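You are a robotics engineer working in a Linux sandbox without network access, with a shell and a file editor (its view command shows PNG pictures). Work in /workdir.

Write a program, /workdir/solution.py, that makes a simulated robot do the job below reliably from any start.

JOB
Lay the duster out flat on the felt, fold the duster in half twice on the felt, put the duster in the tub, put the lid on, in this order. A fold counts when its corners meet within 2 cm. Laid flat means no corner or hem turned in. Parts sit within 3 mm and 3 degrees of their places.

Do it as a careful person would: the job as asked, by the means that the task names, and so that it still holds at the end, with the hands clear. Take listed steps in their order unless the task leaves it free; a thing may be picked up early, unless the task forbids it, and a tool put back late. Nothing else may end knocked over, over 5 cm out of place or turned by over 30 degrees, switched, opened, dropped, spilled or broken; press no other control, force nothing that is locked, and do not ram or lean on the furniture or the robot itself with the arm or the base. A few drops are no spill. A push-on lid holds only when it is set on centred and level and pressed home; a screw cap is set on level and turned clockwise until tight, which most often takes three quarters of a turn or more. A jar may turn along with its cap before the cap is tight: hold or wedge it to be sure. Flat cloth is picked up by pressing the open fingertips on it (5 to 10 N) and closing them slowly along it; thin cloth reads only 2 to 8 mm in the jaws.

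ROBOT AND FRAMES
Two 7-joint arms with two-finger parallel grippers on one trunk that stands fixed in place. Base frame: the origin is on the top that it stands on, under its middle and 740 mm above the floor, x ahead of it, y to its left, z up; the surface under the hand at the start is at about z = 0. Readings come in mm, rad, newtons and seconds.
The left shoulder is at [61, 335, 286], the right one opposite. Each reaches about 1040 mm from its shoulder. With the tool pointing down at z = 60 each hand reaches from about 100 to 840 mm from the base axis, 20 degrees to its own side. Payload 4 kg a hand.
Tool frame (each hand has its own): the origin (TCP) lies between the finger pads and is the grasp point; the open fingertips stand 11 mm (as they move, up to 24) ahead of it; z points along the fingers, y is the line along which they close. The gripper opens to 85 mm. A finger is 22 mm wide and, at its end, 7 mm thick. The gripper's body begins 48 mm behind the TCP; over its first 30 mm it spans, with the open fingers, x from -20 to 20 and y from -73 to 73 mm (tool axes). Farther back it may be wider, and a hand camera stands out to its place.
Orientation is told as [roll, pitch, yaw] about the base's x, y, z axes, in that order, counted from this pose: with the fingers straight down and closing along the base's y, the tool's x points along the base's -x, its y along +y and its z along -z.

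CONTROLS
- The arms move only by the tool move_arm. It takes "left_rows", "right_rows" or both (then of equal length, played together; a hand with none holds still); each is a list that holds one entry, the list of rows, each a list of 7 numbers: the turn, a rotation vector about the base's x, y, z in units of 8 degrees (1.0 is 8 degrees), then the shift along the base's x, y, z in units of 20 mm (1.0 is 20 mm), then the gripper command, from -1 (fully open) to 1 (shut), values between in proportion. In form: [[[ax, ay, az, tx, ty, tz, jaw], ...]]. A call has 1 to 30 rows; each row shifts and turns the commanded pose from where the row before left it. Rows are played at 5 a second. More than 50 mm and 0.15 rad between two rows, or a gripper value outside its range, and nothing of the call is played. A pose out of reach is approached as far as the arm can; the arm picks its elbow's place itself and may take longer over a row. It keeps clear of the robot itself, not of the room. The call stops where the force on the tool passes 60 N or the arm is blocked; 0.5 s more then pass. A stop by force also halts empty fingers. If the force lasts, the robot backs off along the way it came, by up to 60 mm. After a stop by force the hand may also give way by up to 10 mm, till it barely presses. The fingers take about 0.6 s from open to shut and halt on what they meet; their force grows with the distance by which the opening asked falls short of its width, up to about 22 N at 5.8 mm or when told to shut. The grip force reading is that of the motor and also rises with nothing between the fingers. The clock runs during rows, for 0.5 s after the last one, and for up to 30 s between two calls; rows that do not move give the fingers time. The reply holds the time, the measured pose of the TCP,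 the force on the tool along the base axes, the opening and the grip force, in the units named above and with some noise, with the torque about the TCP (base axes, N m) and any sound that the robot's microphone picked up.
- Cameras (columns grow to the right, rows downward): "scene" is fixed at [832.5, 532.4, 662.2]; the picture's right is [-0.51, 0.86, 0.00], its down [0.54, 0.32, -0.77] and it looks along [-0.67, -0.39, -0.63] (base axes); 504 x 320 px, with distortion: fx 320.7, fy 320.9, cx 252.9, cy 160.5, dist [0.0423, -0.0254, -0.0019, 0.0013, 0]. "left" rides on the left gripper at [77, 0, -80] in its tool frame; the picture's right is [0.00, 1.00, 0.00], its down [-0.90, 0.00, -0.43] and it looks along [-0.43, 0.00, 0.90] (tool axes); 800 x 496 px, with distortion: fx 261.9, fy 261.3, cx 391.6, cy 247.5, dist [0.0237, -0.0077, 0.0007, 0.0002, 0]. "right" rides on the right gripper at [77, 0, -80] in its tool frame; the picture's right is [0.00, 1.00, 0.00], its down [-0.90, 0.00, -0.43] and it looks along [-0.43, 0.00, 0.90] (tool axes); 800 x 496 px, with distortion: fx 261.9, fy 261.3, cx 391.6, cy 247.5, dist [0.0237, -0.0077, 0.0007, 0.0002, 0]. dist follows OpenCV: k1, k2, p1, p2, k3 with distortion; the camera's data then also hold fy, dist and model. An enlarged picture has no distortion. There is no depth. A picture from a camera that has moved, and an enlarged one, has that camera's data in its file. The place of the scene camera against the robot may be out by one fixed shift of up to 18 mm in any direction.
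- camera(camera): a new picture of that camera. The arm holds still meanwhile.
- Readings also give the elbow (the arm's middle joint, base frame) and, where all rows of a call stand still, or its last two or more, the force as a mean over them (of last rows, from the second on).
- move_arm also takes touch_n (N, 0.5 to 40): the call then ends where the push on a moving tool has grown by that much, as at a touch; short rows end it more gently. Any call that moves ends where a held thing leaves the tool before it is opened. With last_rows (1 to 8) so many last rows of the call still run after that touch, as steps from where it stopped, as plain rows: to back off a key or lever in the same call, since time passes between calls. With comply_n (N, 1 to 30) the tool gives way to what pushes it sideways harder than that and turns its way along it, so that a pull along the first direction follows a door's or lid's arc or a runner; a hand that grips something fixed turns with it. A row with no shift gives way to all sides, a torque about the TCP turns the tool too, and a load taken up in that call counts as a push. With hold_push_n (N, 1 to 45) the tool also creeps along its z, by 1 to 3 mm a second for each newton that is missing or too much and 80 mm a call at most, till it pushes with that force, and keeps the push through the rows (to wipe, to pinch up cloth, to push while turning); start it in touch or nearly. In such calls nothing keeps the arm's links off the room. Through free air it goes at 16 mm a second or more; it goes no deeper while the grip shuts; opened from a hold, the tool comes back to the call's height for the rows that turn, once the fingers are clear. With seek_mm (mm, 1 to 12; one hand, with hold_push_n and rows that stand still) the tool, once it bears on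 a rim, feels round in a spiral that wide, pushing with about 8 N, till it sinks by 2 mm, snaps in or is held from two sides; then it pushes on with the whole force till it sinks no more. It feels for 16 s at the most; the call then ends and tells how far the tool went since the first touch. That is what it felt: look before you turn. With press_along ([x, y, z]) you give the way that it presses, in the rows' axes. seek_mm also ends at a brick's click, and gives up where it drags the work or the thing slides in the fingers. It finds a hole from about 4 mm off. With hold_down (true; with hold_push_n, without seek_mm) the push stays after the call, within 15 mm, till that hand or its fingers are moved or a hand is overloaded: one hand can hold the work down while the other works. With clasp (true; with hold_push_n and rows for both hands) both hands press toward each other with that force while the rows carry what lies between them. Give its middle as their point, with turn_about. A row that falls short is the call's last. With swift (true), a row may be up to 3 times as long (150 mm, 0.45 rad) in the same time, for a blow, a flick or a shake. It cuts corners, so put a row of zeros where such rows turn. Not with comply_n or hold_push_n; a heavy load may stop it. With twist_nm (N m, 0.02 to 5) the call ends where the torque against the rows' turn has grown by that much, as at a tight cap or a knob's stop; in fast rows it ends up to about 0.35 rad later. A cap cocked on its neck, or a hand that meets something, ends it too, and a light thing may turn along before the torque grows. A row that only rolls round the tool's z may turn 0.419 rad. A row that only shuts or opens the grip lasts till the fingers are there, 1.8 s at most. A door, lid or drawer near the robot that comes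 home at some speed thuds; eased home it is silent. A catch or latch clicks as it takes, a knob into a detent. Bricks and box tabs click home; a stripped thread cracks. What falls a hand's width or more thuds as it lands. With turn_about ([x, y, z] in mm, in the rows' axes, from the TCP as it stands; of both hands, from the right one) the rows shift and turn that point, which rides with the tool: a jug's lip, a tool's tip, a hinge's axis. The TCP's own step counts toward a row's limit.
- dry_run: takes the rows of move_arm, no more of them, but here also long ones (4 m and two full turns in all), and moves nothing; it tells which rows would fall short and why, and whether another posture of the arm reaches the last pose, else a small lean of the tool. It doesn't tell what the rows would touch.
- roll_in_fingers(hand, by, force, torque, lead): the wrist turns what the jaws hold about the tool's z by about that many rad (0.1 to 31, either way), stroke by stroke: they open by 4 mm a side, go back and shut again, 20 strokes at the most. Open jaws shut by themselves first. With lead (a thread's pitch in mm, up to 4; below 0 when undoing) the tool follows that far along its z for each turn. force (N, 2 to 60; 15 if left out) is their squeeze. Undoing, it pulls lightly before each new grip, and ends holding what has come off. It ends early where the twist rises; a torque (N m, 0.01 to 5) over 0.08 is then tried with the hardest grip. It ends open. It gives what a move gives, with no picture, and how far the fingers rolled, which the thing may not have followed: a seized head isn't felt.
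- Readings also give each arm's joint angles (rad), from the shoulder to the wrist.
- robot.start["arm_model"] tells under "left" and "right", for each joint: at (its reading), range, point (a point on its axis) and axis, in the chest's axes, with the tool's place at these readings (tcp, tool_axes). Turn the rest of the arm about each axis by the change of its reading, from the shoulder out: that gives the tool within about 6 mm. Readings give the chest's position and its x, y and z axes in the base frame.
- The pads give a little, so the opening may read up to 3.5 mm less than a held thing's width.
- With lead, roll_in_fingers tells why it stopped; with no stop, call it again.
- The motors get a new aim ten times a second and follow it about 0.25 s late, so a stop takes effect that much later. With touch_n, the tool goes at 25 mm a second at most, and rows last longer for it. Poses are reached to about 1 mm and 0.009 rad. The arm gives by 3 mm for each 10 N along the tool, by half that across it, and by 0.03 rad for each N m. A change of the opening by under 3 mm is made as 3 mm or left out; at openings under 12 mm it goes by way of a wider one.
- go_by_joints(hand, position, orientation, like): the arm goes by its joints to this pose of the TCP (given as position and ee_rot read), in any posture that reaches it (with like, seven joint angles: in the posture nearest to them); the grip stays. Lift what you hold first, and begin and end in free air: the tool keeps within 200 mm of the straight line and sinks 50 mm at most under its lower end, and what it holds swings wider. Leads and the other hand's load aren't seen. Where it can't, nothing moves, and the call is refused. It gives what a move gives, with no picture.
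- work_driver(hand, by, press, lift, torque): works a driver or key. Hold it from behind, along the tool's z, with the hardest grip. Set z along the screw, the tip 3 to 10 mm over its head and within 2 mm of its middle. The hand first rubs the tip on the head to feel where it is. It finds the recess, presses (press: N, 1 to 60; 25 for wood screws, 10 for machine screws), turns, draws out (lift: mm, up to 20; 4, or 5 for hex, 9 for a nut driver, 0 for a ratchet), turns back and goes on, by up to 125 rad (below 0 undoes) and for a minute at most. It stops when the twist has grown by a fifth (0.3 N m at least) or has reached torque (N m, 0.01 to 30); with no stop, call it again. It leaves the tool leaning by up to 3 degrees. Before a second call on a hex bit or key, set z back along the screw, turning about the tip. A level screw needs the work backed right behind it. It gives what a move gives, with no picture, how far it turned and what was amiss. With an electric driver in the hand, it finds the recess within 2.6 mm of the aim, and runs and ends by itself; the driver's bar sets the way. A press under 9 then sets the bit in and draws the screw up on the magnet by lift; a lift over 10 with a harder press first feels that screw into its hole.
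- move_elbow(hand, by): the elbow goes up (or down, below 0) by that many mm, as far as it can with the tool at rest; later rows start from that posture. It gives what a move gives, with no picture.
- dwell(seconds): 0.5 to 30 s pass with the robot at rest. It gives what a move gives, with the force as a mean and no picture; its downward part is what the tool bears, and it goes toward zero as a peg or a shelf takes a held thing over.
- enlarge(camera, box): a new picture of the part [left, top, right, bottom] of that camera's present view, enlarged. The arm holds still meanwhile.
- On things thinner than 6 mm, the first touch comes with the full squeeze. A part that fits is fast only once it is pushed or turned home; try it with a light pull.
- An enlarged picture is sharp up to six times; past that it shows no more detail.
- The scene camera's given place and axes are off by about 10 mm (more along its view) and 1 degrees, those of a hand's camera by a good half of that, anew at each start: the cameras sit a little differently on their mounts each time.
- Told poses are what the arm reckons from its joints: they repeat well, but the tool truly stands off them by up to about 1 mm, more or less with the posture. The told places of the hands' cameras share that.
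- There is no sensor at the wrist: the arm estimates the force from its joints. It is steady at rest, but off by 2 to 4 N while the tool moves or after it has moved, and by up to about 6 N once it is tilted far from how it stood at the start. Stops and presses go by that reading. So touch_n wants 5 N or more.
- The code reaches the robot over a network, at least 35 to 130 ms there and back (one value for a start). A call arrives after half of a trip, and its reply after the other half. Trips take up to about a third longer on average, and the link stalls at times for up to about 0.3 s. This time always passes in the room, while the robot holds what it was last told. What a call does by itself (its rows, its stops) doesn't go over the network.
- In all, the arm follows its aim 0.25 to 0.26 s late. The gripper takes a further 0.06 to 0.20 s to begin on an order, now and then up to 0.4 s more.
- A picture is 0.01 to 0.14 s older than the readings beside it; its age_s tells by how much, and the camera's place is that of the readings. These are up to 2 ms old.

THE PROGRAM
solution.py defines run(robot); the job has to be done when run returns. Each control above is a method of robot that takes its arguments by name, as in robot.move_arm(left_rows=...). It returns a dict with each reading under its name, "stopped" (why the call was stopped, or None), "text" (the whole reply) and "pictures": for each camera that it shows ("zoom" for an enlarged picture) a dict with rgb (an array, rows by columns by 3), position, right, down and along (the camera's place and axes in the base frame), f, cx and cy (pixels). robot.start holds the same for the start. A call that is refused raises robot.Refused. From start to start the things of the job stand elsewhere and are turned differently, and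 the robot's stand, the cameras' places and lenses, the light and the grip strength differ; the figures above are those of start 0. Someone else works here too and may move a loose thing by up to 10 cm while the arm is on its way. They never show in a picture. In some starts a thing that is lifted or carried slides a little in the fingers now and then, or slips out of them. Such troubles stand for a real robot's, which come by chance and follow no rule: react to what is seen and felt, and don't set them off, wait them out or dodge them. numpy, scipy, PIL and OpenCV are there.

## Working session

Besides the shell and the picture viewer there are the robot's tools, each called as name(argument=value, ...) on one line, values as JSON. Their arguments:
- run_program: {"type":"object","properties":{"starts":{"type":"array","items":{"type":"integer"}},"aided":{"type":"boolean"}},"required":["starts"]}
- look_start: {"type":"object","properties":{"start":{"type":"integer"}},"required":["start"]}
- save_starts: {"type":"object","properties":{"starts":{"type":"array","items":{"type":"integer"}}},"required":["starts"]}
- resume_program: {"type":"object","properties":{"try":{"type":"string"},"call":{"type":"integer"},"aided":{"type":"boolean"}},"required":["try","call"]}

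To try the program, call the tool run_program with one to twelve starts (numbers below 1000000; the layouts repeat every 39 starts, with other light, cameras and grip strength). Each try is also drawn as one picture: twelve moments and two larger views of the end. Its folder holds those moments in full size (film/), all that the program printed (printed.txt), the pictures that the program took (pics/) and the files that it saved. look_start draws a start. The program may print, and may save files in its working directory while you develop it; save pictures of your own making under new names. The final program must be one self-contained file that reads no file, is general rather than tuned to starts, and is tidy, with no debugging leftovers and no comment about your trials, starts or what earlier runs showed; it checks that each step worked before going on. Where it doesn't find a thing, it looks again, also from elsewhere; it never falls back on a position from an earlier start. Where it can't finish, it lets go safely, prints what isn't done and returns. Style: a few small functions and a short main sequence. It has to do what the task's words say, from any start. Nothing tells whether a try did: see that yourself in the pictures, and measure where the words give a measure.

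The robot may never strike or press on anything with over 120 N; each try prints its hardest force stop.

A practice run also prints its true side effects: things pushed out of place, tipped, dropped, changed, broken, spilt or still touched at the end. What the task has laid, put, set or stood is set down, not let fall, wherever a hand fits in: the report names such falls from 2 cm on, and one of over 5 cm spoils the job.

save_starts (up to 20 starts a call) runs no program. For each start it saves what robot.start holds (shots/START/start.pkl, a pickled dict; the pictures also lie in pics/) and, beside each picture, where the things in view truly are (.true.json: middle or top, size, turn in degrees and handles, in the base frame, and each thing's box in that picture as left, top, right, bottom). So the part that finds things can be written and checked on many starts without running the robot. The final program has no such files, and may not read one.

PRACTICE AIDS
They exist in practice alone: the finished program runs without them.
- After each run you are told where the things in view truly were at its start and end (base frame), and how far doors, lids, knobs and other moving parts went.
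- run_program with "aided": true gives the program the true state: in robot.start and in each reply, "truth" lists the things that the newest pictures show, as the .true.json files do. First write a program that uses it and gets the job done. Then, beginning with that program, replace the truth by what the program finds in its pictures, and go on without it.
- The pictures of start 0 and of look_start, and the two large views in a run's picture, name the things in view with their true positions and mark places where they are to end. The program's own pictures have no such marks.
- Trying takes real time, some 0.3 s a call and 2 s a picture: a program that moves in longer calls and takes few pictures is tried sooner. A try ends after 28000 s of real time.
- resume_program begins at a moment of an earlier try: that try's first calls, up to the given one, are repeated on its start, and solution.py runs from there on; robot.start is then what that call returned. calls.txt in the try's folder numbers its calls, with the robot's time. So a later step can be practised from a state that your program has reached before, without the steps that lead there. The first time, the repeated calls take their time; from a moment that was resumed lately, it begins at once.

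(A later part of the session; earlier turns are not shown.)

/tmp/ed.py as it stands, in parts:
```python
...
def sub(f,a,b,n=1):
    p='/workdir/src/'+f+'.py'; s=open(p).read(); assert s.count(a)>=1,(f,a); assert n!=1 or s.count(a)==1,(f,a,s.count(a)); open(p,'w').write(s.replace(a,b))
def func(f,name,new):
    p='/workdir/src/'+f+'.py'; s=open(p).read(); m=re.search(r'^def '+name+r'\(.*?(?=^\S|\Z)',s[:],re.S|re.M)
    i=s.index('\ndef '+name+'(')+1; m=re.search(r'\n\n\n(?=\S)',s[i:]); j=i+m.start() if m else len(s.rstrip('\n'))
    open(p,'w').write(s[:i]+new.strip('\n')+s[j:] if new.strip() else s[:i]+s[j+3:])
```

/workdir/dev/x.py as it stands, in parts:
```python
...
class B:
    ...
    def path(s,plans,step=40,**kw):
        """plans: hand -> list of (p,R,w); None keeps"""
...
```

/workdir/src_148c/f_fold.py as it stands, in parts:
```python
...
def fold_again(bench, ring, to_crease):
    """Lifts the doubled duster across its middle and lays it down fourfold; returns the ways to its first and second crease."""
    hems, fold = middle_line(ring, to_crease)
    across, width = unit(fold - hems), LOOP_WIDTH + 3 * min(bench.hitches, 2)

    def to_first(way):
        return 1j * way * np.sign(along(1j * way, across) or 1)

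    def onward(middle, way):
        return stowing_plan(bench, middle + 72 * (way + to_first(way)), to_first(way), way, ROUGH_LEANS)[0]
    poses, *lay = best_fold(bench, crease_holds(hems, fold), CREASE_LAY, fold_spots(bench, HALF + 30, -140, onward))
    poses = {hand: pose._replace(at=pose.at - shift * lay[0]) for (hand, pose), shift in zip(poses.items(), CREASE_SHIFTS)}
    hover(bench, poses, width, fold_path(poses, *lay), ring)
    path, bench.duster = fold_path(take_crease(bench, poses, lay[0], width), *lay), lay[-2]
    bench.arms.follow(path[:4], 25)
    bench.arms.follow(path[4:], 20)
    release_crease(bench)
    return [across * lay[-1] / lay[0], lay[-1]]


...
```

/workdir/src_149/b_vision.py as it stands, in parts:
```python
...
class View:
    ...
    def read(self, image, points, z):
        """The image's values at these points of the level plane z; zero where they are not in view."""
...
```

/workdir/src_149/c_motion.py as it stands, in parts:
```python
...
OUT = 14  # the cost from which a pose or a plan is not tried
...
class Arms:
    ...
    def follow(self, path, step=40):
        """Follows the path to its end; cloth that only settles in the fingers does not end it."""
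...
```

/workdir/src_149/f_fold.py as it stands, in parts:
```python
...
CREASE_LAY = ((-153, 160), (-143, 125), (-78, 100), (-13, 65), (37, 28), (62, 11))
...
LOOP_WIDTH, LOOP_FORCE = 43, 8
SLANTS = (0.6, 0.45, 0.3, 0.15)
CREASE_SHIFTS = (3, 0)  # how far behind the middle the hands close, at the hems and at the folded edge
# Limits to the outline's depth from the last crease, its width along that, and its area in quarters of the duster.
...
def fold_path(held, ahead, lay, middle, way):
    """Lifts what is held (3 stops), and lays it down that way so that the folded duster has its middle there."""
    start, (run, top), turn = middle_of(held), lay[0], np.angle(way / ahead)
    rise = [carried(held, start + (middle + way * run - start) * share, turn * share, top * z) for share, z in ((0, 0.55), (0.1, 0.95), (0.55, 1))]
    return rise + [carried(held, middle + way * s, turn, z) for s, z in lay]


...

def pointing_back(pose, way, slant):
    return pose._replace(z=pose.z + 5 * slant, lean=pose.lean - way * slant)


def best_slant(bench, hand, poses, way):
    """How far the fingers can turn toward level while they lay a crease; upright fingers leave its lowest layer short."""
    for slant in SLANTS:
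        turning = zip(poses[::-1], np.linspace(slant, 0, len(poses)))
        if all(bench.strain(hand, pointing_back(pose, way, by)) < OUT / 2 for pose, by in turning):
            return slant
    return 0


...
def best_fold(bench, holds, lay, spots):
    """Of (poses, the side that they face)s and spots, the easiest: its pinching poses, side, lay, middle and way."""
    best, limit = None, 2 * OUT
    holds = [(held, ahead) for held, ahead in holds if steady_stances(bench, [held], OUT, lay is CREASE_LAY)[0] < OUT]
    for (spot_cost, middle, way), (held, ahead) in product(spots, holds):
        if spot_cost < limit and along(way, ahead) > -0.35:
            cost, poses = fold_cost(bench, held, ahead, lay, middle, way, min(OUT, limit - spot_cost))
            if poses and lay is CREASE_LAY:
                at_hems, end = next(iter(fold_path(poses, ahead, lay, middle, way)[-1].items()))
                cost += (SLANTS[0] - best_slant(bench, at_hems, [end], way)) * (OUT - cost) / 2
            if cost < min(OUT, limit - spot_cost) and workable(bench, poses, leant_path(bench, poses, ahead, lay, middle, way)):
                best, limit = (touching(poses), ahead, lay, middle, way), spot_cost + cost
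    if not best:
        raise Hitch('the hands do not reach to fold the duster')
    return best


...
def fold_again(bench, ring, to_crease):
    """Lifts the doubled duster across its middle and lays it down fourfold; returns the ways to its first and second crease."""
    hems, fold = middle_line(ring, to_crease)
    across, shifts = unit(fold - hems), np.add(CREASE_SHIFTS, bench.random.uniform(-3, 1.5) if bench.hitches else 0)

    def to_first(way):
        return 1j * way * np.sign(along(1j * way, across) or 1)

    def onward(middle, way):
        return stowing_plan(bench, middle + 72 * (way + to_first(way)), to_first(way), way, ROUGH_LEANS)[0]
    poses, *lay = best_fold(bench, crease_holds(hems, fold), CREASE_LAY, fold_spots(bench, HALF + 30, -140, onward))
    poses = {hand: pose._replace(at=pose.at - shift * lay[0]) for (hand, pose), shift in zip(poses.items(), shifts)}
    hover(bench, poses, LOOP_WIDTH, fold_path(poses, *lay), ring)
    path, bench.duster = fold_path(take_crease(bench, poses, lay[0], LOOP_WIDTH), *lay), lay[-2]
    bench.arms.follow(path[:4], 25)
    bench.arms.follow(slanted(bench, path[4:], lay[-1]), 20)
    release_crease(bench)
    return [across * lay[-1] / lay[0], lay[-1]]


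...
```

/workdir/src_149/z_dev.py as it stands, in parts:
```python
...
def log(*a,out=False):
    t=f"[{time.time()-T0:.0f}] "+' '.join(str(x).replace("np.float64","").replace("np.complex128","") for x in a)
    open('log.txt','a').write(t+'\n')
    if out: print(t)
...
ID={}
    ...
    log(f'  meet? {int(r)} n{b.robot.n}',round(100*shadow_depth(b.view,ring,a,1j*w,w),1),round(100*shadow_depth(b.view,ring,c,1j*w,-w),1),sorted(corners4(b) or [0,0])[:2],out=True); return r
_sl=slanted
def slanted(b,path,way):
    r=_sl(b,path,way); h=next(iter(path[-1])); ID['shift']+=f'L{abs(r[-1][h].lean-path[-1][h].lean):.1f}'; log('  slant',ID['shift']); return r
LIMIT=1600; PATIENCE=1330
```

```bash
cd /workdir; cat src/e_cloth.py
```

```text
# ---------------------------------------------------------------- pinching and laying cloth

def middle_of(poses):
    return np.mean([pose.at for pose in poses.values()])


def stances(bench, poses):
    """(cost, poses) with the leans that the arms need; near the table a hand's two fingers stay level."""
    cost, leant = 0, {}
    for hand, pose in poses.items():
        way, inward = np.exp(1j * pose.yaw), middle_of(poses) - pose.at
        splay = way * along(inward, way) / (abs(inward) + 1) * max(0, 100 - abs(inward)) / 800
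        strain, leant[hand] = bench.stance(hand, pose._replace(lean=pose.lean + splay), ANY_LEAN if pose.z > 40 else SIDE_LEAN * way)
        cost += strain
    return cost + crowding(leant), leant


def spanning(poses, span):
    return {hand: pose._replace(at=middle_of(poses) + span / 2 * unit(pose.at - middle_of(poses))) for hand, pose in poses.items()}


def span_of(poses):
    return abs(poses['left'].at - poses['right'].at)


def touching(poses):
    """The poses shifted so that the lower edges of leaning fingertips touch where their middles were."""
    return {hand: pose._replace(at=pose.at + 9 * pose.lean / max(abs(pose.lean), 0.2)) for hand, pose in poses.items()}


def pinch_stances(bench, grips):
    """(cost, poses) for every way to share the grips out among the hands, the best first."""
    found = []
    for hands, sides in product(permutations(HANDS, len(grips)), product((1j, -1j), repeat=len(grips))):
        cost, poses = stances(bench, {hand: Pose(grip.at, 0, wound(hand, grip.at, np.angle(grip.inward * side)), 0j)
                                      for hand, grip, side in zip(hands, grips, sides)})
        found.append((cost, touching(poses)))
    return sorted(found, key=cost_of)


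def clutter(bench, points, overhang=-14):
    """The cost of cloth lying at these points, off the felt or against other things."""
    gaps = [overhang - outside(bench.felt, points), FELT.side / 2 + along(points - bench.felt.at, bench.wall),
            outside(bench.tub, points) - 26, outside(bench.lid, points) - 12]
    gaps += [abs(points - post) - 66 for post in (MAST, *SHOULDER.values())]
    return sum((max(0, -gap.min()) / 11) ** 2 for gap in gaps)


def rectangle(length, width):
    ring = np.exp(2j * np.pi * np.arange(48) / 48)
    ring /= np.maximum(abs(ring.real), abs(ring.imag))
    return (ring.real * length + 1j * ring.imag * width) / 2


def lay_plans(bench, held, ahead, lay, limit=OUT):
    """(cost, way, path) for hanging the cloth over a spot's far end (4 stops) and drawing it down; the best first."""
    middle, height, plans = middle_of(held), max(pose.z for pose in held.values()), []
    high = lay.length + 50
    for spot_cost, centre, way in lay.spots:
        end, turn = centre + way * lay.behind, np.angle(way / ahead)
        across = end - way * lay.run - middle
        stops = [(middle + across * share, turn * share, max(z * high, min(height, high)))
                 for share, z in ((0, 0.45), (0.3, 0.9), (0.65, 1), (1, 1))]
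        stops += [(end + way * s, turn, z) for s, z in ((15 - lay.run, lay.length + 22), (130 - lay.run, lay.length - 35),
                                                        (-lay.length / 2 + 8, lay.length / 2 - 5), (-15, 32), (10, 14), (0, 2))]
        base, worst, path = spot_cost + abs(turn) / 3 + abs(across) / 800, 0, []
        for at, angle, z in reversed(stops):
            if base + worst >= limit:
                break
            cost, poses = stances(bench, {hand: Pose(at + (pose.at - middle) * np.exp(1j * angle), z, pose.yaw + angle, 0j)
                                          for hand, pose in held.items()})
            worst, path = max(worst, cost), [poses] + path
        if base + worst < limit:
            plans.append((base + worst, way, path))
            limit = min(limit, base + worst + 2)
    return sorted(plans, key=cost_of)


def workable(bench, poses, path):
    """Whether the robot itself finds that both hands can come down on these poses, follow the path and rise from its end."""
    return len(poses) < 2 or bench.arms.can_follow([raised(poses, 70), poses, *path, raised(path[-1], 70)], later=True)


def best_move(bench, moves):
    """Of (cost, move)s the one that costs least with the arms' strain, its pinching poses and the path after them.

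    After hitches the choice is left more and more to chance, so that they are not repeated."""
    limit, best = min(moves, key=cost_of)[0] + 3 * OUT, None
    for doubt, move in sorted(moves, key=cost_of):
        for cost, poses in pinch_stances(bench, move.grips) if doubt < limit else ():
            base = doubt + cost / 2 + bench.random.uniform(0, 0.6 + 3 * min(bench.hitches, 5))
            if cost < OUT and base < limit:
                for lay_cost, _, path in lay_plans(bench, poses, move.ahead, move.lay, min(OUT, 2 * (limit - base)))[:2]:
                    if workable(bench, poses, path):
                        limit, best = base + lay_cost / 2, (move, poses, path)
                        break
    if not best:
        raise Hitch('the duster lies out of reach')
    return best


def hover(bench, poses, width, then=(), ring=None):
    """Takes the fingers, opened so wide, over their places; with a ring, sees that the duster still lies so."""
    if not width:
        bench.arms.set_jaws(poses, 0)
    bench.arms.jaws.update(dict.fromkeys(poses, width))
    bench.go({hand: backed_off(pose, 70) for hand, pose in poses.items()}, then)
    for hand in poses if ring is not None and bench.hitches < 2 else ():
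        if not still_there(bench.picture(hand), ring, 12 if hand in bench.mounts else 24):
            raise Hitch('the duster has been moved')


def touch_down(bench, poses):
    bench.arms.follow([{hand: backed_off(pose, 22) for hand, pose in poses.items()}], 20)
    bench.arms.feel([{hand: backed_off(pose, 1) for hand, pose in poses.items()}], 5, 7)


def pinch(bench, poses, force, creeps=(0, 0)):
    """Presses the hovering fingers on the cloth and shuts them, each hand creeping as given; a miss is tried farther in."""
    arms, width = bench.arms, max(bench.arms.jaws[hand] for hand in poses)
    touch_down(bench, poses)
    arms.rub(dict(zip(poses, creeps)), 0, force, 6)
    for (hand, pose), creep in zip(poses.items(), creeps):
        if creep and not arms.holds(hand):
            deeper = {hand: pose._replace(at=pose.at + 12 * unit(creep))}
            arms.follow([{hand: backed_off(arms.pose(hand), 25)}], 20)
            arms.jaws[hand] = width
            touch_down(bench, deeper)
            arms.rub({hand: creep}, 0, force + 2, 6)
    bench.creeps = {hand: creep / np.exp(1j * poses[hand].yaw) for hand, creep in zip(poses, creeps)}
    if not all(map(arms.holds, poses)):
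        wipe_off(bench, width + 6)
        raise Hitch('the pinch took nothing')


def try_hold(bench, hands, width):
    """Lifts the pinched cloth a little, and lays it back if a hand turns out to have too little of it."""
    arms, down = bench.arms, bench.arms.poses(hands)
    arms.play(arms.rows([raised(down, 35)] * 3, 12, 0.14))
    if min(arms.state[hand + '_opening'] for hand in hands) < (1.3 if bench.hitches < 2 else 0.5):
        arms.play(arms.rows([raised(down, 3)], 12, 0.14))
        wipe_off(bench, width + 6)
        raise Hitch('the pinch did not hold')


def hang(bench, hands, ahead, lay):
    """Carries the cloth to where it hangs ready to be laid; returns the way that it will be drawn and that path."""
    for _, way, path in lay_plans(bench, bench.arms.poses(hands), ahead, lay, 2 * OUT)[:6]:
        if bench.arms.can_follow(path):
            bench.arms.follow(path[:4])
            bench.arms.right_elbows(hands)
            bench.duster = middle_of(path[-1]) - way * lay.behind
            return way, path[4:]
    raise Hitch('there is no way to lay the duster from this hold')


def wipe_off(bench, width):
    """Lets go of a pinch on the table: the fingers press and wipe back the way they crept as they open."""
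    arms = bench.arms
    held = arms.poses(bench.creeps)
    arms.rub({hand: -1.47 * bench.creeps[hand] * np.exp(1j * pose.yaw) for hand, pose in held.items()}, width, 5, 3)
    arms.rise(held, 70)


def set_down(bench):
    """After a hitch: one hand lowers what is still held, on the felt if it can; then the hands let go and rise."""
    arms = bench.arms
    bench.hitches += 1
    high = [hand for hand in HANDS if arms.holds(hand) and arms.pose(hand).z > 40]
    if high:
        hand = min(high, key=lambda hand: abs(bench.middle - SHOULDER[hand]))
        arms.set_jaws([OTHER[hand]], 45)
        with suppress(Hitch):
            yaw = bearing(hand, bench.middle) - bearing(hand, arms.pose(hand).at) + arms.pose(hand).yaw
            bench.go({hand: bench.stance(hand, Pose(bench.middle, 60, yaw, 0j))[1]})
        arms.feel([{hand: arms.pose(hand)._replace(z=10)}], 20, 10)
        bench.duster = arms.pose(hand).at
    for hand in HANDS:
        arms.set_jaws([hand], max(arms.jaws[hand], 45))
    for hand in HANDS:
        if arms.pose(hand).z < 90:
            arms.play(arms.rows([{hand: backed_off(arms.pose(hand), 90 - arms.pose(hand).z)}], 25, 0.14))


def felt_spots(bench, length, width, onward):
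    """The best (cost, middle, way)s for cloth of this size on the felt; onward(middle, way) costs the next step."""
    spots, shape = [], rectangle(length, width)
    room = (FELT.side - width) / 2 - 12
    for way in bench.felt.axis * np.exp(2j * np.pi * np.arange(24) / 24):
        fits = sorted([(clutter(bench, middle + way * shape) + abs(middle - bench.middle) / 400, middle)
                       for middle in grid(bench.felt.at, room, room / 4, bench.felt.axis).ravel()], key=cost_of)
        spots += [(cost, middle, way) for cost, middle in fits if cost < fits[0][0] + 1]
    spots = sorted(spots, key=cost_of)
    spots = [spot for spot in spots if spot[0] < spots[0][0] + 4]
    spots = sorted([(cost + onward(middle, way), middle, way) for cost, middle, way in spots[::len(spots) // 150 + 1]], key=cost_of)
    kept = []
    for cost, middle, way in spots:
        if not any(abs(way - other) < 0.3 and abs(middle - near) < 45 for _, near, other in kept):
            kept.append((cost - spots[0][0], middle, way))
    return kept[:16]


# ---------------------------------------------------------------- spreading the duster

CORNER_WIDTH, PEEL_WIDTH, CREASE_WIDTH = 38, 32, 46
GRIP_TURNS = ((0, 0), (2.5, 0.7), (2.5, -0.7))  # (doubt, turn of the fingers from a corner's diagonal)s


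def corner_grip(corner, peel, turn=0):
    """At its tip the fingers take all layers of a corner; farther in they peel off the top one."""
    return Grip(corner.at + corner.inward * (40 if peel else np.clip(29 - corner.blunt, 18, 27)), corner.inward * np.exp(1j * turn))


def plan_lays(bench):
    """Plans how the duster is laid on the felt, from a hem or from one corner, so that two hands reach it afterwards."""
    def two_hands(middle, outwards, size):
        return pinch_stances(bench, [Grip(middle + size * out, -out) for out in outwards])[0][0] / 2

    def onward(middle, way):
        costs = (extra + two_hands(middle, hem * unit(1 + np.array([1j, -1j])), 178) for extra, hem in ((0, -way), (1, 1j * way), (1, -1j * way)))
        tail, over_edge = next(costs), max(0, along(bench.felt.at - middle + 236 * way, bench.wall) - 150) / 50
        return over_edge + (tail if tail < 1.5 else min(tail, *costs))
    bench.middle = bench.felt.at
    bench.hem = Lay(266, 350, 114, felt_spots(bench, DUSTER_SIDE, DUSTER_SIDE, onward))
    bench.middle = middle = bench.hem.spots[0][1]
    kite = np.r_[np.linspace(-250, 200, 12), 100j, -100j]
    drapes = [(clutter(bench, middle + way * kite, 30) / 2 + min(two_hands(middle, (way, -way), 160), 6), middle, way)
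              for way in bench.felt.axis * np.exp(2j * np.pi * np.arange(12) / 12)]
    bench.drape = Lay(380, 440, 165, sorted(drapes, key=cost_of))


def falseness(corner):
    """How little this looks like one of the duster's own corners, lying open."""
    return min(max((corner.angle - np.pi / 2) / 0.25, (np.pi / 2 - corner.angle) / 0.8) + max(0, corner.blunt - 3) / 4, 4)


def spreading_moves(bench, ring, last_held=(), peel=False):
    """(doubt, move)s: two corners for two hands, best those of one hem; else any point of the outline for one hand."""
    corners, width, moves = corners_of(ring), PEEL_WIDTH if peel else CORNER_WIDTH, []
    for a, b in permutations(corners, 2):
        length, ahead = abs(b.at - a.at), -1j * unit(b.at - a.at)
        beyond = along(ring - a.at, ahead)
        if length > 150 + 50 * peel and beyond.max() < 25 - beyond.min():
            lesser, greater = sorted(map(falseness, (a, b)))
            doubt = lesser + greater / 2 + max(0, 285 - length) / 50 + 1.5 * (length > 325) + beyond.max() / 25
            doubt += sum(abs(corner.at - at) < 75 for corner in (a, b) for at in last_held) ** 2 * (len(last_held) - 1) * 0.6
            moves += [(doubt + one + other, Move([corner_grip(a, peel, turn), corner_grip(b, peel, other_turn)], width, ahead, bench.hem))
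                      for (one, turn), (other, other_turn) in product(GRIP_TURNS, repeat=2)]
    for corner in corners:
        doubt = 11 + falseness(corner) - abs(corner.at - ring.mean()) / 150
        moves.append((doubt, Move([corner_grip(corner, peel)], width, -corner.inward, bench.drape)))
    for point, inward in zip(ring[::25], 1j * unit(np.roll(ring, -8) - np.roll(ring, 8))[::25]):
        moves.append((15 + 4 * peel, Move([Grip(point + 24 * inward, inward)], CORNER_WIDTH, -inward, bench.drape)))
    return moves


def stretch(bench, sure):
    """Draws the hands apart until the cloth between them is taut: by a little where it is sure to be a whole hem."""
    arms = bench.arms

    def apart(by):
        return [spanning(arms.poses(), span_of(arms.poses()) + by)]
    arms.follow(apart(np.clip(234 - span_of(arms.poses()), 5, 12) if sure else 4), 3)
    if not sure and arms.feel(apart(max(266 - span_of(arms.poses()), 4)), 2, 3.5):
        arms.follow(apart(-5))


def draw_down(bench, path, width):
    """Lays the hanging duster along the path and lets go."""
    bench.arms.follow(path[:3], 25)
    bench.arms.right_elbows(path[0])
    bench.arms.follow(path[3:], 25)
    bench.last_held = [pose.at for pose in path[-1].values()]
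    wipe_off(bench, width + 6)


def spread(bench, ring, moves):
    """One round of lifting the duster and laying it down again."""
    nearly_flat = area(ring) > 0.89 * DUSTER_SIDE ** 2
    move, poses, path = best_move(bench, moves)
    hover(bench, poses, move.width, path, ring if nearly_flat else None)
    pinch(bench, poses, 7, [grip.inward * (move.width / 2 - 2) for grip in move.grips])
    try_hold(bench, poses, move.width)
    way, path = hang(bench, poses, move.ahead, move.lay)
    if len(poses) == 2:
        stretch(bench, nearly_flat and abs(move.grips[0].at - move.grips[1].at) > 238)
        widened = span_of(bench.arms.poses()) - span_of(path[0])
        path = [spanning(stop, span_of(stop) + widened) for stop in path]
        if widened > 20 or not bench.arms.can_follow(path):
            path = hang(bench, HANDS, way, move.lay)[1]
    draw_down(bench, path, move.width)


def straighten(bench, ends, slack):
    """Presses on both ends of a slack hem, if two hands reach them, and pulls it straight."""
    way = unit(ends[1] - ends[0])
    cost, poses = min((stances(bench, {hand: Pose(at, 0, wound(hand, at, np.angle(way * turn)), 0j) for hand, at, turn in zip(hands, ends, turns)})
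                       for hands, turns in product(permutations(HANDS), product(QUARTERS, repeat=2))), key=cost_of)
    if cost < OUT / 2 and workable(bench, poses, [poses]):
        hover(bench, poses, 0)
        touch_down(bench, poses)
        bench.arms.rub(dict(zip(poses, np.array([-1, 1]) * way * min(7 + slack / 2, 22))), 0, 6, 4)
        bench.arms.rise(HANDS, 60)


def smooth(bench, ring):
    quad = quad_of(ring)
    spots = quad + 26 * unit(ring.mean() - quad)
    for ends, slack in zip(zip(spots, np.roll(spots, -1)), DUSTER_SIDE - abs(np.roll(quad, -1) - quad)):
        if slack > 6:
            straighten(bench, ends, slack)


def tips_of(ring):
    """The four corners of the open duster, each with the place that it would have if it were pointed."""
    quad, tips = quad_of(ring), []
    for index, (before, corner, after) in enumerate(zip(np.roll(quad, 1), quad, np.roll(quad, -1))):
        inward = unit(unit(before - corner) + unit(after - corner))
        depth = along(ring - corner, inward)
        width = np.ptp(along(ring[depth < depth.min() + 8], 1j * inward))
        tips.append(Corner(corner, inward, 2 * np.arctan(width / 16), depth.min(), index))
    return tips


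def turned_in(ring, worn=0):
    """The corners that are not pointed; worn (0 to 1) allows for the creases that handling leaves in the tips."""
    return [tip for tip in tips_of(ring) if tip.blunt > 10 + 2 * worn or tip.angle > 2.19 + 0.15 * worn]


def sweep_out(bench, ring, corner):
    """Pins the cloth behind a corner with one finger, while the other skims outward and opens what lies folded on top.

    Tells whether the duster was dragged along."""
    arms, width = bench.arms, np.clip(2 * corner.blunt + 12, 38, 68)
    cost, poses = pinch_stances(bench, [Grip(corner.at + corner.inward * (width + 6), corner.inward)])[0]
    if cost < OUT:
        (hand, pose), = poses.items()
        poses = {hand: pose._replace(lean=pose.lean - 0.04 * corner.inward)}
        hover(bench, poses, 0)
        touch_down(bench, poses)
        arms.rub({hand: -corner.inward * width / 2}, width, 5, 4)
        arms.rise(poses, 100)
        view = bench.picture(hand)
        if lifted(view, ring):
            shake_off(bench, hand, corner.inward)
        return not still_there(view, ring, 14 if hand in bench.mounts else 24)


def shake_off(bench, hand, inward):
    """Frees a finger that the duster has come up with: it goes back down, draws inward wide open and shakes."""
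    arms = bench.arms
    arms.feel([{hand: arms.pose(hand)._replace(z=8)}], 20, 8)
    arms.rub({hand: 30 * inward}, OPEN, 0, 0)
    arms.rise([hand], 40)
    arms.play(arms.rows([raised(arms.poses([hand]), by) for by in (35, 0) * 3 + (60,)], 45, 0.14))
    raise Hitch('the duster caught on a finger')


def turn_over(bench, ring, corner):
    """Lifts the duster by its sides, away from this corner, and lays it on its face: what was tucked under is on top."""
    moves, lay = [], Lay(212, 296, 63, bench.hem.spots)
    for first in (corner.index + 1, corner.index + 2):
        a, b, c, d = np.roll(quad_of(ring), -first)
        across, ways = unit(b - a), (unit(d - a), unit(c - b))
        grips = [Grip(a + 80 * ways[0] + 18 * across, ways[0]), Grip(b + 80 * ways[1] - 18 * across, ways[1])]
        moves.append((0, Move(grips, CREASE_WIDTH, unit(sum(ways)), lay)))
    move, poses, path = best_move(bench, moves)
    hover(bench, poses, move.width, path, ring)
    pinch(bench, poses, 7)
    try_hold(bench, HANDS, move.width)
    path = hang(bench, HANDS, move.ahead, lay)[1]
    bench.arms.follow(path[:-2] + [raised(path[-1], 9)], 25)
    release_crease(bench)


def release_crease(bench):
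    arms = bench.arms
    bench.last_held = [pose.at for pose in arms.poses().values()]
    arms.set_jaws(HANDS, 18)
    arms.play(arms.rows([{hand: backed_off(pose, 70) for hand, pose in arms.poses().items()}], 25, 0.14))


def lies_open(bench, ring, share, overhang=25):
    """Whether the duster lies on the felt as a square that covers this share of its full size."""
    quad = quad_of(ring)
    return (area(ring) > share * DUSTER_SIDE ** 2 and outside(bench.felt, ring).max() < overhang
            and abs(quad - np.roll(quad, 1)).min() > (share - 0.01) * DUSTER_SIDE)


def lies_flat(bench, ring, worn):
    """Whether the duster lies fully open on the felt, with four pointed corners and straight hems."""
    return (lies_open(bench, ring, 0.952 - 0.014 * worn, 8 + 4 * worn) and not turned_in(ring, worn)
            and all(stray < 16 for _, _, stray in sides_of(ring, corners_of(ring))))


def sweep_corners(bench, ring, corners):
    """Sweeps these corners open; returns the outline then."""
    for corner in corners:
        dragged = sweep_out(bench, ring, min(tips_of(ring), key=lambda tip: abs(tip.at - corner.at)))
        if dragged or corner is corners[-1]:
            ring = bench.outline()
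    return ring


def tidy(bench, ring, worn):
    """Opens the corners of the open duster and straightens its hems, as far as that is needed; returns its outline then."""
    ring = sweep_corners(bench, ring, turned_in(ring))
    if lies_open(bench, ring, 0.9, 8) and not lies_flat(bench, ring, worn) and all(tip.blunt < 13 for tip in tips_of(ring)):
        smooth(bench, ring)
        ring = bench.outline()
    return ring


def untuck(bench, ring):
    """Turns the duster over, opens the corners at its far end and lays it out from there."""
    def far(at):
        return min(abs(at - held) for held in bench.last_held) > 120
    turn_over(bench, ring, max(tips_of(ring), key=lambda corner: corner.blunt))
    ring = bench.outline()
    ring = sweep_corners(bench, ring, [corner for corner in turned_in(ring) if far(corner.at)])
    spread(bench, ring, [(doubt + 6 * sum(not far(grip.at) for grip in move.grips), move) for doubt, move in spreading_moves(bench, ring)])


def flatten(bench, ring):
    """Lays the duster out, beginning with this outline, until it lies flat; returns its outline then."""
    stubborn = doubled = worn = 0
    while bench.has_time():
        try:
            ring = bench.outline() if ring is None else ring
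            doubled = doubled + 1 if 0.36 < area(ring) / DUSTER_SIDE ** 2 < 0.56 else 0
            if lies_open(bench, ring, 0.88) and bench.hitches < 2:
                ring, worn = tidy(bench, ring, worn), min(worn + 0.25, 1)
                if lies_flat(bench, ring, worn):
                    return ring
                stubborn += 3 if turned_in(ring, 1) else 1
            elif lies_open(bench, ring, 0.83):
                stubborn += 1
            if stubborn > 2 and lies_open(bench, ring, 0.83) and not bench.hitches:
                stubborn = 0
                untuck(bench, ring)
            else:
                crowded = 6 * bench.hitches * (outside(bench.felt, ring.mean()) > 0)
                moves = spreading_moves(bench, ring, bench.last_held, peel=doubled > 1 and bench.hitches < 2)
                spread(bench, ring, [(doubt + crowded * len(move.grips), move) for doubt, move in moves])
            bench.hitches = 0
        except Hitch:
            set_down(bench)
        ring = None
    raise Hitch('the duster does not come to lie flat')
```

```bash
cd /workdir; cat src/d_bench.py; cat dev/chain.py
```

```text
# ---------------------------------------------------------------- the workplace

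class Bench:
    """What is known of the table and the things on it, and the hands that work there."""

    def __init__(self, robot):
        self.robot, self.arms = robot, Arms(robot)
        self.random = np.random.default_rng(0)
        self.mounts, self.creeps, self.last_held, self.hitches = {}, {}, [], 0
        self.felt = self.tub = self.lid = self.wall = self.duster = self.middle = self.view = self.drape = self.hem = None

    def has_time(self):
        self.arms.state = self.robot.dwell(seconds=0.5)
        return self.arms.state['t'] < PATIENCE

    def strain(self, hand, pose):
        """The cost of a pose, from the arm's limits and from nearness to things; 0 is easy."""
        balls, excess = arm_balls(hand, pose)
        at, z, radius = balls[:, 0] + 1j * balls[:, 1], balls[:, 2], balls[:, 3]
        gaps = [gap(balls, MAST_BALLS) - 10, gap(balls[:len(HAND_BALLS)], BASE_BALLS) - 10, (z - radius)[4:].min(),
                FELT_TO_WALL - 50 - (along(at - self.felt.at, self.wall) + radius).max()]
        for thing, top in ((self.tub, TUB.top), (self.lid, LID.top)):
            if thing and outside(thing, pose.at) > -35:
                gaps.append((np.hypot(np.maximum(outside(thing, at), 0), np.maximum(z - top, 0)) - radius).min() - 14)
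        return sum(max(0, e) ** 2 for e in excess + [(12 - g) / 5 for g in gaps])

    def stance(self, hand, pose, leans=ANY_LEAN, back=0):
        """(cost, pose) for the easiest of these leans, added to the pose's own and then backed off along the tool."""
        best = np.inf, pose
        for lean in leans:
            if abs(lean) ** 2 * 6 >= best[0]:
                break
            leant = backed_off(pose._replace(lean=pose.lean + lean), back)
            best = min(best, (abs(lean) ** 2 * 6 + self.strain(hand, leant), leant), key=cost_of)
        return best

    def trouble(self, path):
        """The worst strain and crowding on the way along the path."""
        now, worst = self.arms.poses(), 0
        for stop in path:
            goal = {**now, **stop}
            for share in (0.34, 0.67, 1) if goal != now else ():
                poses = {hand: between(now[hand], goal[hand], share) for hand in HANDS}
                worst = max(worst, crowding(poses) + sum(self.strain(hand, poses[hand]) for hand in stop))
            now = goal
        return worst

    def travel(self, goals):
        """Takes the hands through the air to these poses, by a way that is clear of the room and the robot."""
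        now, found = self.arms.poses(), []
        if max(self.strain(hand, goal) for hand, goal in goals.items()) > 2 * OUT:
            raise Hitch('there is no room for the arm')
        bound = max(crowding({**now, **ends}) + sum(self.strain(hand, ends[hand]) for hand in goals) for ends in (now, goals))
        for path in air_paths(now, goals):
            cost = self.trouble(path) - bound
            if cost > 1:
                found.append((cost, path))
            elif self.arms.can_follow(path):
                break
        else:
            path = next((path for cost, path in sorted(found, key=cost_of)[:5] if cost < OUT and self.arms.can_follow(path)), None)
            if not path:
                raise Hitch('no clear way for the ' + ' and '.join(goals) + ' arm')
        self.arms.follow(path)
        self.arms.right_elbows(goals)

    def resting(self, hand, busy):
        """A pose for this hand that is over the table and out of the way of the other one's poses."""
        now, taken = self.arms.pose(hand), np.vstack([arm_balls(OTHER[hand], pose)[0] for pose in busy])

        def cost(pose):
            strain = max(self.strain(hand, stop) for stop in air_way(hand, now, pose, 130, 1)[1:])
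            apart = gap(arm_balls(hand, pose)[0], taken)
            off_table = max(0, along(self.felt.at - pose.at, self.wall) - 100) / 25
            return strain + off_table + abs(pose.at - now.at) / 300 - min(abs(pose.at - busy[0].at), 450) / 60 - min(apart, 150) / 15
        places = SHOULDER[hand] + 380 * np.exp(1j * np.radians(np.arange(-105, 106, 15)))
        return min([Pose(at, 230, bearing(hand, at) - np.pi, 0j) for at in places] + [now] * int(now.z > 150), key=cost)

    def go(self, goals, then=()):
        """Takes hands to their goals, and an idle hand out of the way of these and of the path that follows."""
        for idle in set(HANDS) - set(goals):
            rest = self.resting(idle, [stop[OTHER[idle]] for stop in (goals, *then)])
            if rest != self.arms.pose(idle):
                goals = {**goals, idle: rest}
        try:
            self.travel(goals)
        except Hitch:
            self.make_room(goals)
            self.travel(goals)

    def make_room(self, goals):
        """Takes the empty hands apart; one that finds no clear way makes a short step to where it is less cramped."""
        for hand in [hand for hand in HANDS * 2 if not self.arms.holds(hand)]:
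            now, other = self.arms.pose(hand), OTHER[hand]
            try:
                self.travel({hand: self.resting(hand, [self.arms.pose(other), goals.get(other, self.arms.pose(other))])})
            except Hitch:
                steps = [now._replace(at=now.at + 80 * way, z=max(now.z, 100)) for way in np.exp(1j * np.pi / 4 * np.arange(8))]
                steps.sort(key=lambda step: self.trouble([{hand: step}]) + self.strain(hand, step) - abs(step.at - self.arms.pose(other).at) / 50)
                for step in steps[:3]:
                    if self.arms.can_follow([{hand: step}]):
                        self.arms.follow([{hand: step}], 20)
                        break

    def outlooks(self, at, back, hands=HANDS, axis=None):
        """(cost, hand, pose) for looking down on a place, the best first."""
        found = []
        for hand, way in product(hands, (axis or self.felt.axis) * QUARTERS):
            yaw = wound(hand, at, np.angle(way))
            cost, pose = self.stance(hand, Pose(at + way * (300 - back) / 3.5, 0, yaw, 0j), back=back)
            x, y, _ = attitude(pose).apply([-77, 0, 104])
            cost += (abs(pose.at + complex(x, y) - at) / 80) ** 2 + abs(yaw - self.arms.pose(hand).yaw) / 4
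            found.append((cost + abs(at - SHOULDER[hand]) / 500 + (hand not in self.mounts), hand, pose))
        return sorted(found, key=cost_of)

    def picture(self, camera, close=False):
        if close:
            picture = self.robot.enlarge(camera=camera, box=[140, 0, 660, 322])['pictures']['zoom']
        else:
            picture = self.robot.camera(camera=camera)['pictures'][camera]
        return View(picture, self.mounts.get(camera, np.zeros(6)))

    def view_from(self, outlooks, close=True):
        """A picture from the first of these outlooks that a hand gets to."""
        for _, hand, pose in outlooks[:4]:
            self.arms.jaws[hand] = OPEN
            try:
                self.go({hand: pose})
            except Hitch:
                continue
            self.view = self.picture(hand, close)
            return self.view
        raise Hitch('no hand gets to look there')

    def all_views(self):
        return [self.picture(camera) for camera in ('scene',) + HANDS]

    def calibrate(self, hand):
        """Finds the felt exactly, and how the hand's camera sits on its mount, from views of the felt's edges."""
        views, outlooks = [], self.outlooks(self.felt.at, 380, [hand])
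        ordered = sorted(outlooks[:3], key=lambda outlook: outlook[2].yaw)
        if abs(ordered[0][2].yaw - self.arms.pose(hand).yaw) > abs(ordered[-1][2].yaw - self.arms.pose(hand).yaw):
            ordered.reverse()
        for outlook in ordered:
            try:
                views.append(self.view_from([outlook], close=False))
            except Hitch:
                continue
        felt = len(views) > 1 and search(views, FELT, self.felt.at, 120)
        felt = felt and refine(views, FELT, felt, calibrate=True)
        if not felt:
            raise Hitch('the felt is not seen from above')
        self.felt, self.mounts[hand] = felt, views[0].mount
        return views

    def look_down(self, at, back, axis=None):
        """A close view of the place from above, by a calibrated camera."""
        hand = self.outlooks(at, back, axis=axis)[0][1]
        if hand not in self.mounts:
            self.calibrate(hand)
        return self.view_from(self.outlooks(at, back, [hand], axis))

    def measure(self, kind, guess):
        """The tub's or the lid's exact place, looked for near the guess and then all over the table."""
        for _ in range(4):
            if guess:
                view = self.look_down(guess.at, 235 + kind.top, guess.axis)
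                seen = search([view], kind, guess.at, 130)
                exact = seen and abs(seen.at - guess.at) < 30 and refine([view], kind, seen)
                if exact and abs(exact.side - kind.side) < 9:
                    return exact
            guess = guess and seen or search(self.all_views(), kind, self.felt.at, 550)
        raise Hitch(f'the {kind.name} is not to be seen')

    def keep_track(self, view):
        """Measures the tub or the lid anew if the view shows it away from its place."""
        for name, kind in (('tub', TUB), ('lid', LID)):
            if strayed(view, kind, getattr(self, name)):
                with suppress(Hitch):
                    setattr(self, name, self.measure(kind, getattr(self, name)))
                    plan_lays(self)

    def outline(self):
        """The duster's outline from above; it is looked for where it was last and then all over the table."""
        for _ in range(5):
            ring = duster_ring([self.look_down(self.duster, 300)], self.duster, 330, 1.2, self.felt, self.tub)
            if ring is not None and abs(ring.mean() - self.duster) < 70:
                self.duster, view = ring.mean(), self.view
                self.keep_track(view)
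                self.view = view
                return ring
            if ring is None:
                ring = duster_ring(self.all_views(), self.felt.at, 650, 4, self.felt, self.tub)
            self.duster = self.felt.at + 300 * self.random.normal(size=2) @ [1, 1j] if ring is None else ring.mean()
        raise Hitch('the duster is not to be seen')


def cost_of(entry):
    return entry[0]


def survey(bench):
    """Looks for the things, and where one is missed, again with the cameras higher up and turned."""
    for turn in (0.6, -0.6, 1.2, 0):
        try:
            return find_things(bench)
        except Hitch:
            bench.arms.play(bench.arms.rows([{hand: pose._replace(z=330, yaw=bearing(hand, pose.at) - np.pi + turn)
                                              for hand, pose in bench.arms.poses().items()}], 40, 0.14))
    find_things(bench)


def find_things(bench):
    """Finds the felt, the wall, the tub, the lid and the duster."""
    views = bench.all_views()
    felt = bench.felt = search(views, FELT, 300, 700)
    if not felt:
        raise Hitch('the felt is not to be seen')
    tub, lid = search(views, TUB, felt.at, 450), search(views, LID, felt.at, 550)
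    # The felt lies at the table's front edge, so nothing stands beyond that side; the wall is opposite.
    standing = np.array([MAST, *SHOULDER.values()] + [thing.at for thing in (tub, lid) if thing]) - felt.at
    bench.wall = -min(felt.axis * QUARTERS, key=lambda way: along(standing, way).max())
    views += bench.calibrate(bench.outlooks((tub or felt).at, 285)[0][1])
    bench.tub = bench.measure(TUB, tub)
    bench.lid = bench.measure(LID, search(views, LID, felt.at, 550))
    ring = duster_ring(views, felt.at, 650, 4, bench.felt, bench.tub)
    bench.duster = felt.at if ring is None else ring.mean()
    plan_lays(bench)
exec(open('/workdir/dev/lib.py').read())
from multiprocessing import Pool
def bench_of(n):
    T={}
    for f in glob.glob(f'/workdir/shots/{n}/pics/*.true.json'): T.update({t['name']:t for t in json.load(open(f))['things']})
    class Rb: start={}
    b=Bench(Rb()); S=lambda k,s:Square(complex(*T[k].get('top',T[k].get('centre'))[:2]),np.exp(1j*np.radians(T[k]['yaw'])),s)
    b.felt,b.tub,b.lid=S('felt',420),S('tub',190),S('tub lid',192)
    standing=np.array([MAST,*SHOULDER.values(),b.tub.at,b.lid.at])-b.felt.at
    b.wall=-min(b.felt.axis*QUARTERS,key=lambda way:along(standing,way).max()); plan_lays(b); return b
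def box(m,way,l,w):
    q=m+way*np.array([l+1j*w,-l+1j*w,-l-1j*w,l-1j*w])/2
    return np.concatenate([np.linspace(a,c,int(abs(c-a)/2),endpoint=False) for a,c in zip(q,np.roll(q,-1))])
class Stop(Exception): pass
workable=lambda *a:True
G=globals(); _bf=best_fold; GOT=[]
def best_fold(b,holds,lay,spots):
    r=_bf(b,holds,lay,spots); sc=[c for c,m,w in spots if m==r[3] and w==r[4]][0]; GOT.append((r,sc,fold_cost(b,r[0],*r[1:],99)[0])); raise Stop
def one(n):
    t0=time.time(); b=bench_of(n); _,m,w=b.hem.spots[0]; out=dict(n=n,felt=b.felt,tub=b.tub,lid=b.lid,rings=[box(m,w,291,291)],txt=''); GOT.clear()
    try:
        try: fold_once(b,out['rings'][0])
        except Stop: pass
        (P,ahead,lay,m,w),sc,fc=GOT[-1]; out['txt']+=f'f1 {sc:.1f}+{fc:.1f} {time.time()-t0:.0f}s '; t0=time.time(); out['rings'].append(box(m,w,148,297))
        try: fold_again(b,out['rings'][1],-w)
        except Stop: pass
        (P,ahead,lay,m,w2),sc,fc=GOT[-1]; out['txt']+=f'f2 {sc:.1f}+{fc:.1f} {time.time()-t0:.0f}s turn {np.degrees(np.angle(w2/ahead)):.0f} '; out['rings'].append(box(m,w2,148,148)); f=-w*w2/ahead
        c,h,p,path=stowing_plan(b,m+74*(w2+f),f,w2,TUB_LEANS); out['txt']+=f'stow {c:.1f} {h}'
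        if h: out['path']=[p]+path; out['txt']+=f' {fmt(p)} {fmt(path[-1])}'
    except Hitch as e: out['txt']+=str(e)
    return {k:tuple(v) if isinstance(v,Square) else [tuple(x) for x in v] if k=='path' else v for k,v in out.items()}
if __name__=='__main__':
    R=Pool(os.cpu_count()).map(one,[int(x) for x in sys.argv[1:]] or range(39),1); W=np.full((5*260,8*250,3),255,np.uint8)
    for i,r in enumerate(R):
        print(r['n'],r['txt']); ox,oy=(i%8)*250,(i//8)*260; c0=r['felt'][0]
        def px(z): z=z-c0; return (int(ox+140-z.imag*0.3),int(oy+150-z.real*0.3))
        for k,col in(('felt',(120,120,120)),('tub',(0,0,255)),('lid',(150,150,0))):
            c,a,s=r[k]; cv2.polylines(W,[np.array([px(c+a*s/2*k) for k in(1+1j,-1+1j,-1-1j,1-1j)])],True,col,1)
        for ring,col in zip(r['rings'][1:],((0,200,255),(0,120,200))): cv2.polylines(W,[np.array([px(z) for z in ring])],True,col,1)
        if 'path' in r: cv2.polylines(W,[np.array([px(p[0]) for p in r['path']])],False,(255,0,0),2)
        cv2.putText(W,str(r['n']),(ox+5,oy+20),0,0.6,(0,0,0),2)
    cv2.imwrite('/workdir/view/m.png',W)
```

```bash
cd /workdir; cat > /tmp/e1.py <<'EOF'
exec(open('/workdir/dev/ed.py').read())
func('f_fold','pointing_back','')
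func('f_fold','best_slant','')
func('f_fold','slanted','')
sub('f_fold',"SLANTS = (0.6, 0.45, 0.3, 0.15)\n","")
sub('f_fold',"""            if poses and lay is CREASE_LAY:
                at_hems, end = next(iter(fold_path(poses, ahead, lay, middle, way)[-1].items()))
                cost += (SLANTS[0] - best_slant(bench, at_hems, [end], way)) * (OUT - cost) / 2
""","")
sub('f_fold',"bench.arms.follow(slanted(bench, path[4:], lay[-1]), 20)","bench.arms.follow(path[4:], 20)")
sub('f_fold',"< 0.059","< 0.085")
sub('z_dev',"""_sl=slanted
def slanted(b,path,way):
    r=_sl(b,path,way); h=next(iter(path[-1])); ID['shift']+=f'L{abs(r[-1][h].lean-path[-1][h].lean):.1f}'; log('  slant',ID['shift']); return r
""","")
EOF
python /tmp/e1.py; bash dev/build.sh; diff src_148b/f_fold.py src/f_fold.py; grep -n "^OUT\|OUT =" src/*.py; cat src/c_motion.py | sed -n 1,110p; timeout 60 python dev/chain.py 8 1
```

```text
12,13c12,13
< LOOP_WIDTH, LOOP_FORCE = 46, 8
< CREASE_SHIFTS = (7, 2)  # how far behind the middle the hands close, at the hems and at the folded edge
---
> LOOP_WIDTH, LOOP_FORCE = 43, 8
> CREASE_SHIFTS = (3, 0)  # how far behind the middle the hands close, at the hems and at the folded edge
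15c15
< DOUBLED, FOURFOLD = ((140, 158), (285, 314), (1.84, 2.1)), ((142, 157.5), (142, 158.5), (0.975, 1.037))
---
> DOUBLED, FOURFOLD = ((140, 155.5), (285, 314), (1.82, 2.02)), ((142, 157.5), (142, 158.5), (0.975, 1.037))
213c213
<     across, width = unit(fold - hems), LOOP_WIDTH + 3 * min(bench.hitches, 2)
---
>     across, shifts = unit(fold - hems), np.add(CREASE_SHIFTS, bench.random.uniform(-3, 1.5) if bench.hitches else 0)
221,223c221,223
<     poses = {hand: pose._replace(at=pose.at - shift * lay[0]) for (hand, pose), shift in zip(poses.items(), CREASE_SHIFTS)}
<     hover(bench, poses, width, fold_path(poses, *lay), ring)
<     path, bench.duster = fold_path(take_crease(bench, poses, lay[0], width), *lay), lay[-2]
---
>     poses = {hand: pose._replace(at=pose.at - shift * lay[0]) for (hand, pose), shift in zip(poses.items(), shifts)}
>     hover(bench, poses, LOOP_WIDTH, fold_path(poses, *lay), ring)
>     path, bench.duster = fold_path(take_crease(bench, poses, lay[0], LOOP_WIDTH), *lay), lay[-2]
235a236,242
> 
> 
> def corners_meet(bench, ring, to_crease):
>     """Whether the doubled duster is smooth behind both pairs of corners; an upper corner that lies short leaves a ridge."""
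>     first, second = facing(ring, -to_crease)[:2]
>     way = unit(second - first)
>     return max(shadow_depth(bench.view, ring, first, 1j * way, way), shadow_depth(bench.view, ring, second, 1j * way, -way)) < 0.085
src/c_motion.py:14:OUT = 14  # the cost from which a pose or a plan is not tried

# ---------------------------------------------------------------- arms

# Balls (x, y, height over the fingertips, radius) that cover a hand with its camera.
HAND_BALLS = np.array([(0, y * side, z, r) for y, z, r in ((20, 12, 10), (32, 50, 18), (44, 85, 20)) for side in (1, -1)]
                      + [(0, 0, z, 42) for z in (115, 165, 220, 275, 333)]
                      + [(-77, 0, 112, 24), (36, 0, 130, 22), (-60, 20, 195, 30), (-60, -20, 195, 30)], float)
MAST_BALLS = np.array([(-10, 0, 30, 46), (35, 0, 90, 26), (-20, 0, 90, 30), (-70, 0, 90, 26), (-110, 0, 90, 26)]
                      + [(-15 - 0.27 * z, 0, 100 + z, 20) for z in range(30, 700, 45)], float)
BASE_BALLS = np.array([(60, y, z, 48) for y in (330, -330) for z in range(30, 320, 55)], float)
JOINT_7_SENSE = {'left': -1, 'right': 1}
ANY_LEAN = [0j] + [size * np.exp(1j * way) for size in np.arange(0.15, 0.95, 0.15) for way in np.arange(12) * np.pi / 6]
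SIDE_LEAN = 0.12 * np.array([0, 1, -1, 2, -2, 3, -3, 4, -4, 5, -5])
OUT = 14  # the cost from which a pose or a plan is not tried


def tilt(lean):
    return Rotation.from_rotvec([lean.imag, -lean.real, 0])


def attitude(pose):
    return tilt(complex(pose.lean)) * Rotation.from_rotvec([0, 0, pose.yaw])


def backed_off(pose, distance):
    x, y, z = attitude(pose).apply([0, 0, distance])
    return pose._replace(at=pose.at + complex(x, y), z=pose.z + z)


def raised(poses, by):
    return {hand: pose._replace(z=pose.z + by) for hand, pose in poses.items()}


def between(a, b, share):
    return Pose(*(p + (q - p) * share for p, q in zip(a, b)))


def distance(a, b):
    return np.hypot(abs(b.at - a.at), b.z - a.z)


def bearing(hand, at):
    return np.angle(at - SHOULDER[hand])


def wound(hand, at, yaw):
    """The same yaw, wound so that it lies in the last joint's range."""
    return bearing(hand, at) - (bearing(hand, at) - yaw) % (2 * np.pi)


def arm_balls(hand, pose):
    """Balls that cover the hand and the arm with its elbow up, and how far the posture nears the arm's limits."""
    turn = attitude(pose).as_matrix()
    tip, shoulder = xyz(pose.at, pose.z), xyz(SHOULDER[hand], SHOULDER_Z)
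    wrist = tip + turn[:, 2] * WRIST_TO_TIP
    out, span = complex(*(wrist - shoulder)[:2]), np.linalg.norm(wrist - shoulder)
    rise = np.arctan2(wrist[2] - SHOULDER_Z, abs(out)) + np.arccos(
        np.clip((span ** 2 + UPPER_ARM ** 2 - FOREARM ** 2) / (2 * span * UPPER_ARM), -1, 1))
    elbow = shoulder + UPPER_ARM * xyz(unit(out) * np.cos(rise), np.sin(rise))
    bend = np.arccos((elbow - wrist) @ turn[:, 2] / np.linalg.norm(elbow - wrist))
    excess = [(span - 700) / 10, (320 - span) / 15, (bend - 1.85) / 0.06, (-UPPER_ARM * np.cos(rise) - 40) / 25,
              (abs(pose.yaw - np.angle(out) + np.pi) - 2.2) / 0.2, (abs(np.angle(out)) - 2.4) / 0.2]
    links = np.vstack([np.linspace(wrist, elbow, 6)[1:], np.linspace(elbow, shoulder, 7)[1:-1]])
    hand_part = np.c_[tip + HAND_BALLS[:, :3] @ turn.T, HAND_BALLS[:, 3]]
    return np.vstack([hand_part, np.c_[links, np.full(len(links), 46)]]), excess


def gap(a, b):
    return (np.linalg.norm(a[:, None, :3] - b[None, :, :3], axis=2) - a[:, None, 3] - b[None, :, 3]).min()


def crowding(poses):
    """The cost of the two arms being near each other or crossed."""
    if len(poses) < 2:
        return 0
    balls = [arm_balls(hand, pose)[0] for hand, pose in poses.items()]
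    for arm in balls:
        arm[len(HAND_BALLS):, 3] += 20
    ways = {hand: pose.at - SHOULDER[hand] for hand, pose in poses.items()}
    crossed = all(along(SHOULDER[OTHER[hand]] - SHOULDER[hand], 1j * way) * along(poses[OTHER[hand]].at - SHOULDER[hand], 1j * way) < 0
                  for hand, way in ways.items())
    return max(0, (25 - gap(*balls)) / 7) ** 2 + 8 * crossed


class Arms:
    """Moves the hands along paths: lists of {hand: Pose}."""

    def __init__(self, robot):
        self.robot, self.state = robot, robot.start
        self.jaws = {hand: OPEN for hand in HANDS}

    def pose(self, hand):
        turn = Rotation.from_euler('xyz', self.state[hand + '_ee_rot'])
        down = turn.apply([0, 0, -1])
        x, y, z = self.state[hand + '_position'] + TCP_TO_TIP * down
        lean = complex(*down[:2]) / np.sinc(np.arccos(np.clip(-down[2], -1, 1)) / np.pi)
        yaw = (tilt(lean).inv() * turn).as_rotvec()[2]
        near = bearing(hand, complex(x, y)) - np.pi + JOINT_7_SENSE[hand] * self.state[hand + '_joint angles'][6]
        return Pose(complex(x, y), z, near + np.angle(np.exp(1j * (yaw - near))), lean)

    def poses(self, hands=HANDS):
        return {hand: self.pose(hand) for hand in hands}

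    def holds(self, hand):
        return self.jaws[hand] == 0 and self.state[hand + '_opening'] > 0.5

    def rows(self, path, step, turn):
        now, rows = self.poses({hand for stop in path for hand in stop}), {}
        for stop in path:
            goals = {**now, **stop}
8 f1 8.4+9.9 24s f2 3.1+9.4 5s turn 0 stow 2.5 right (423,-414,0 y-180 l2) (619,-823,14 y-174 l11)
1 f1 21.7+1.2 5s the hands do not reach to fold the duster
```

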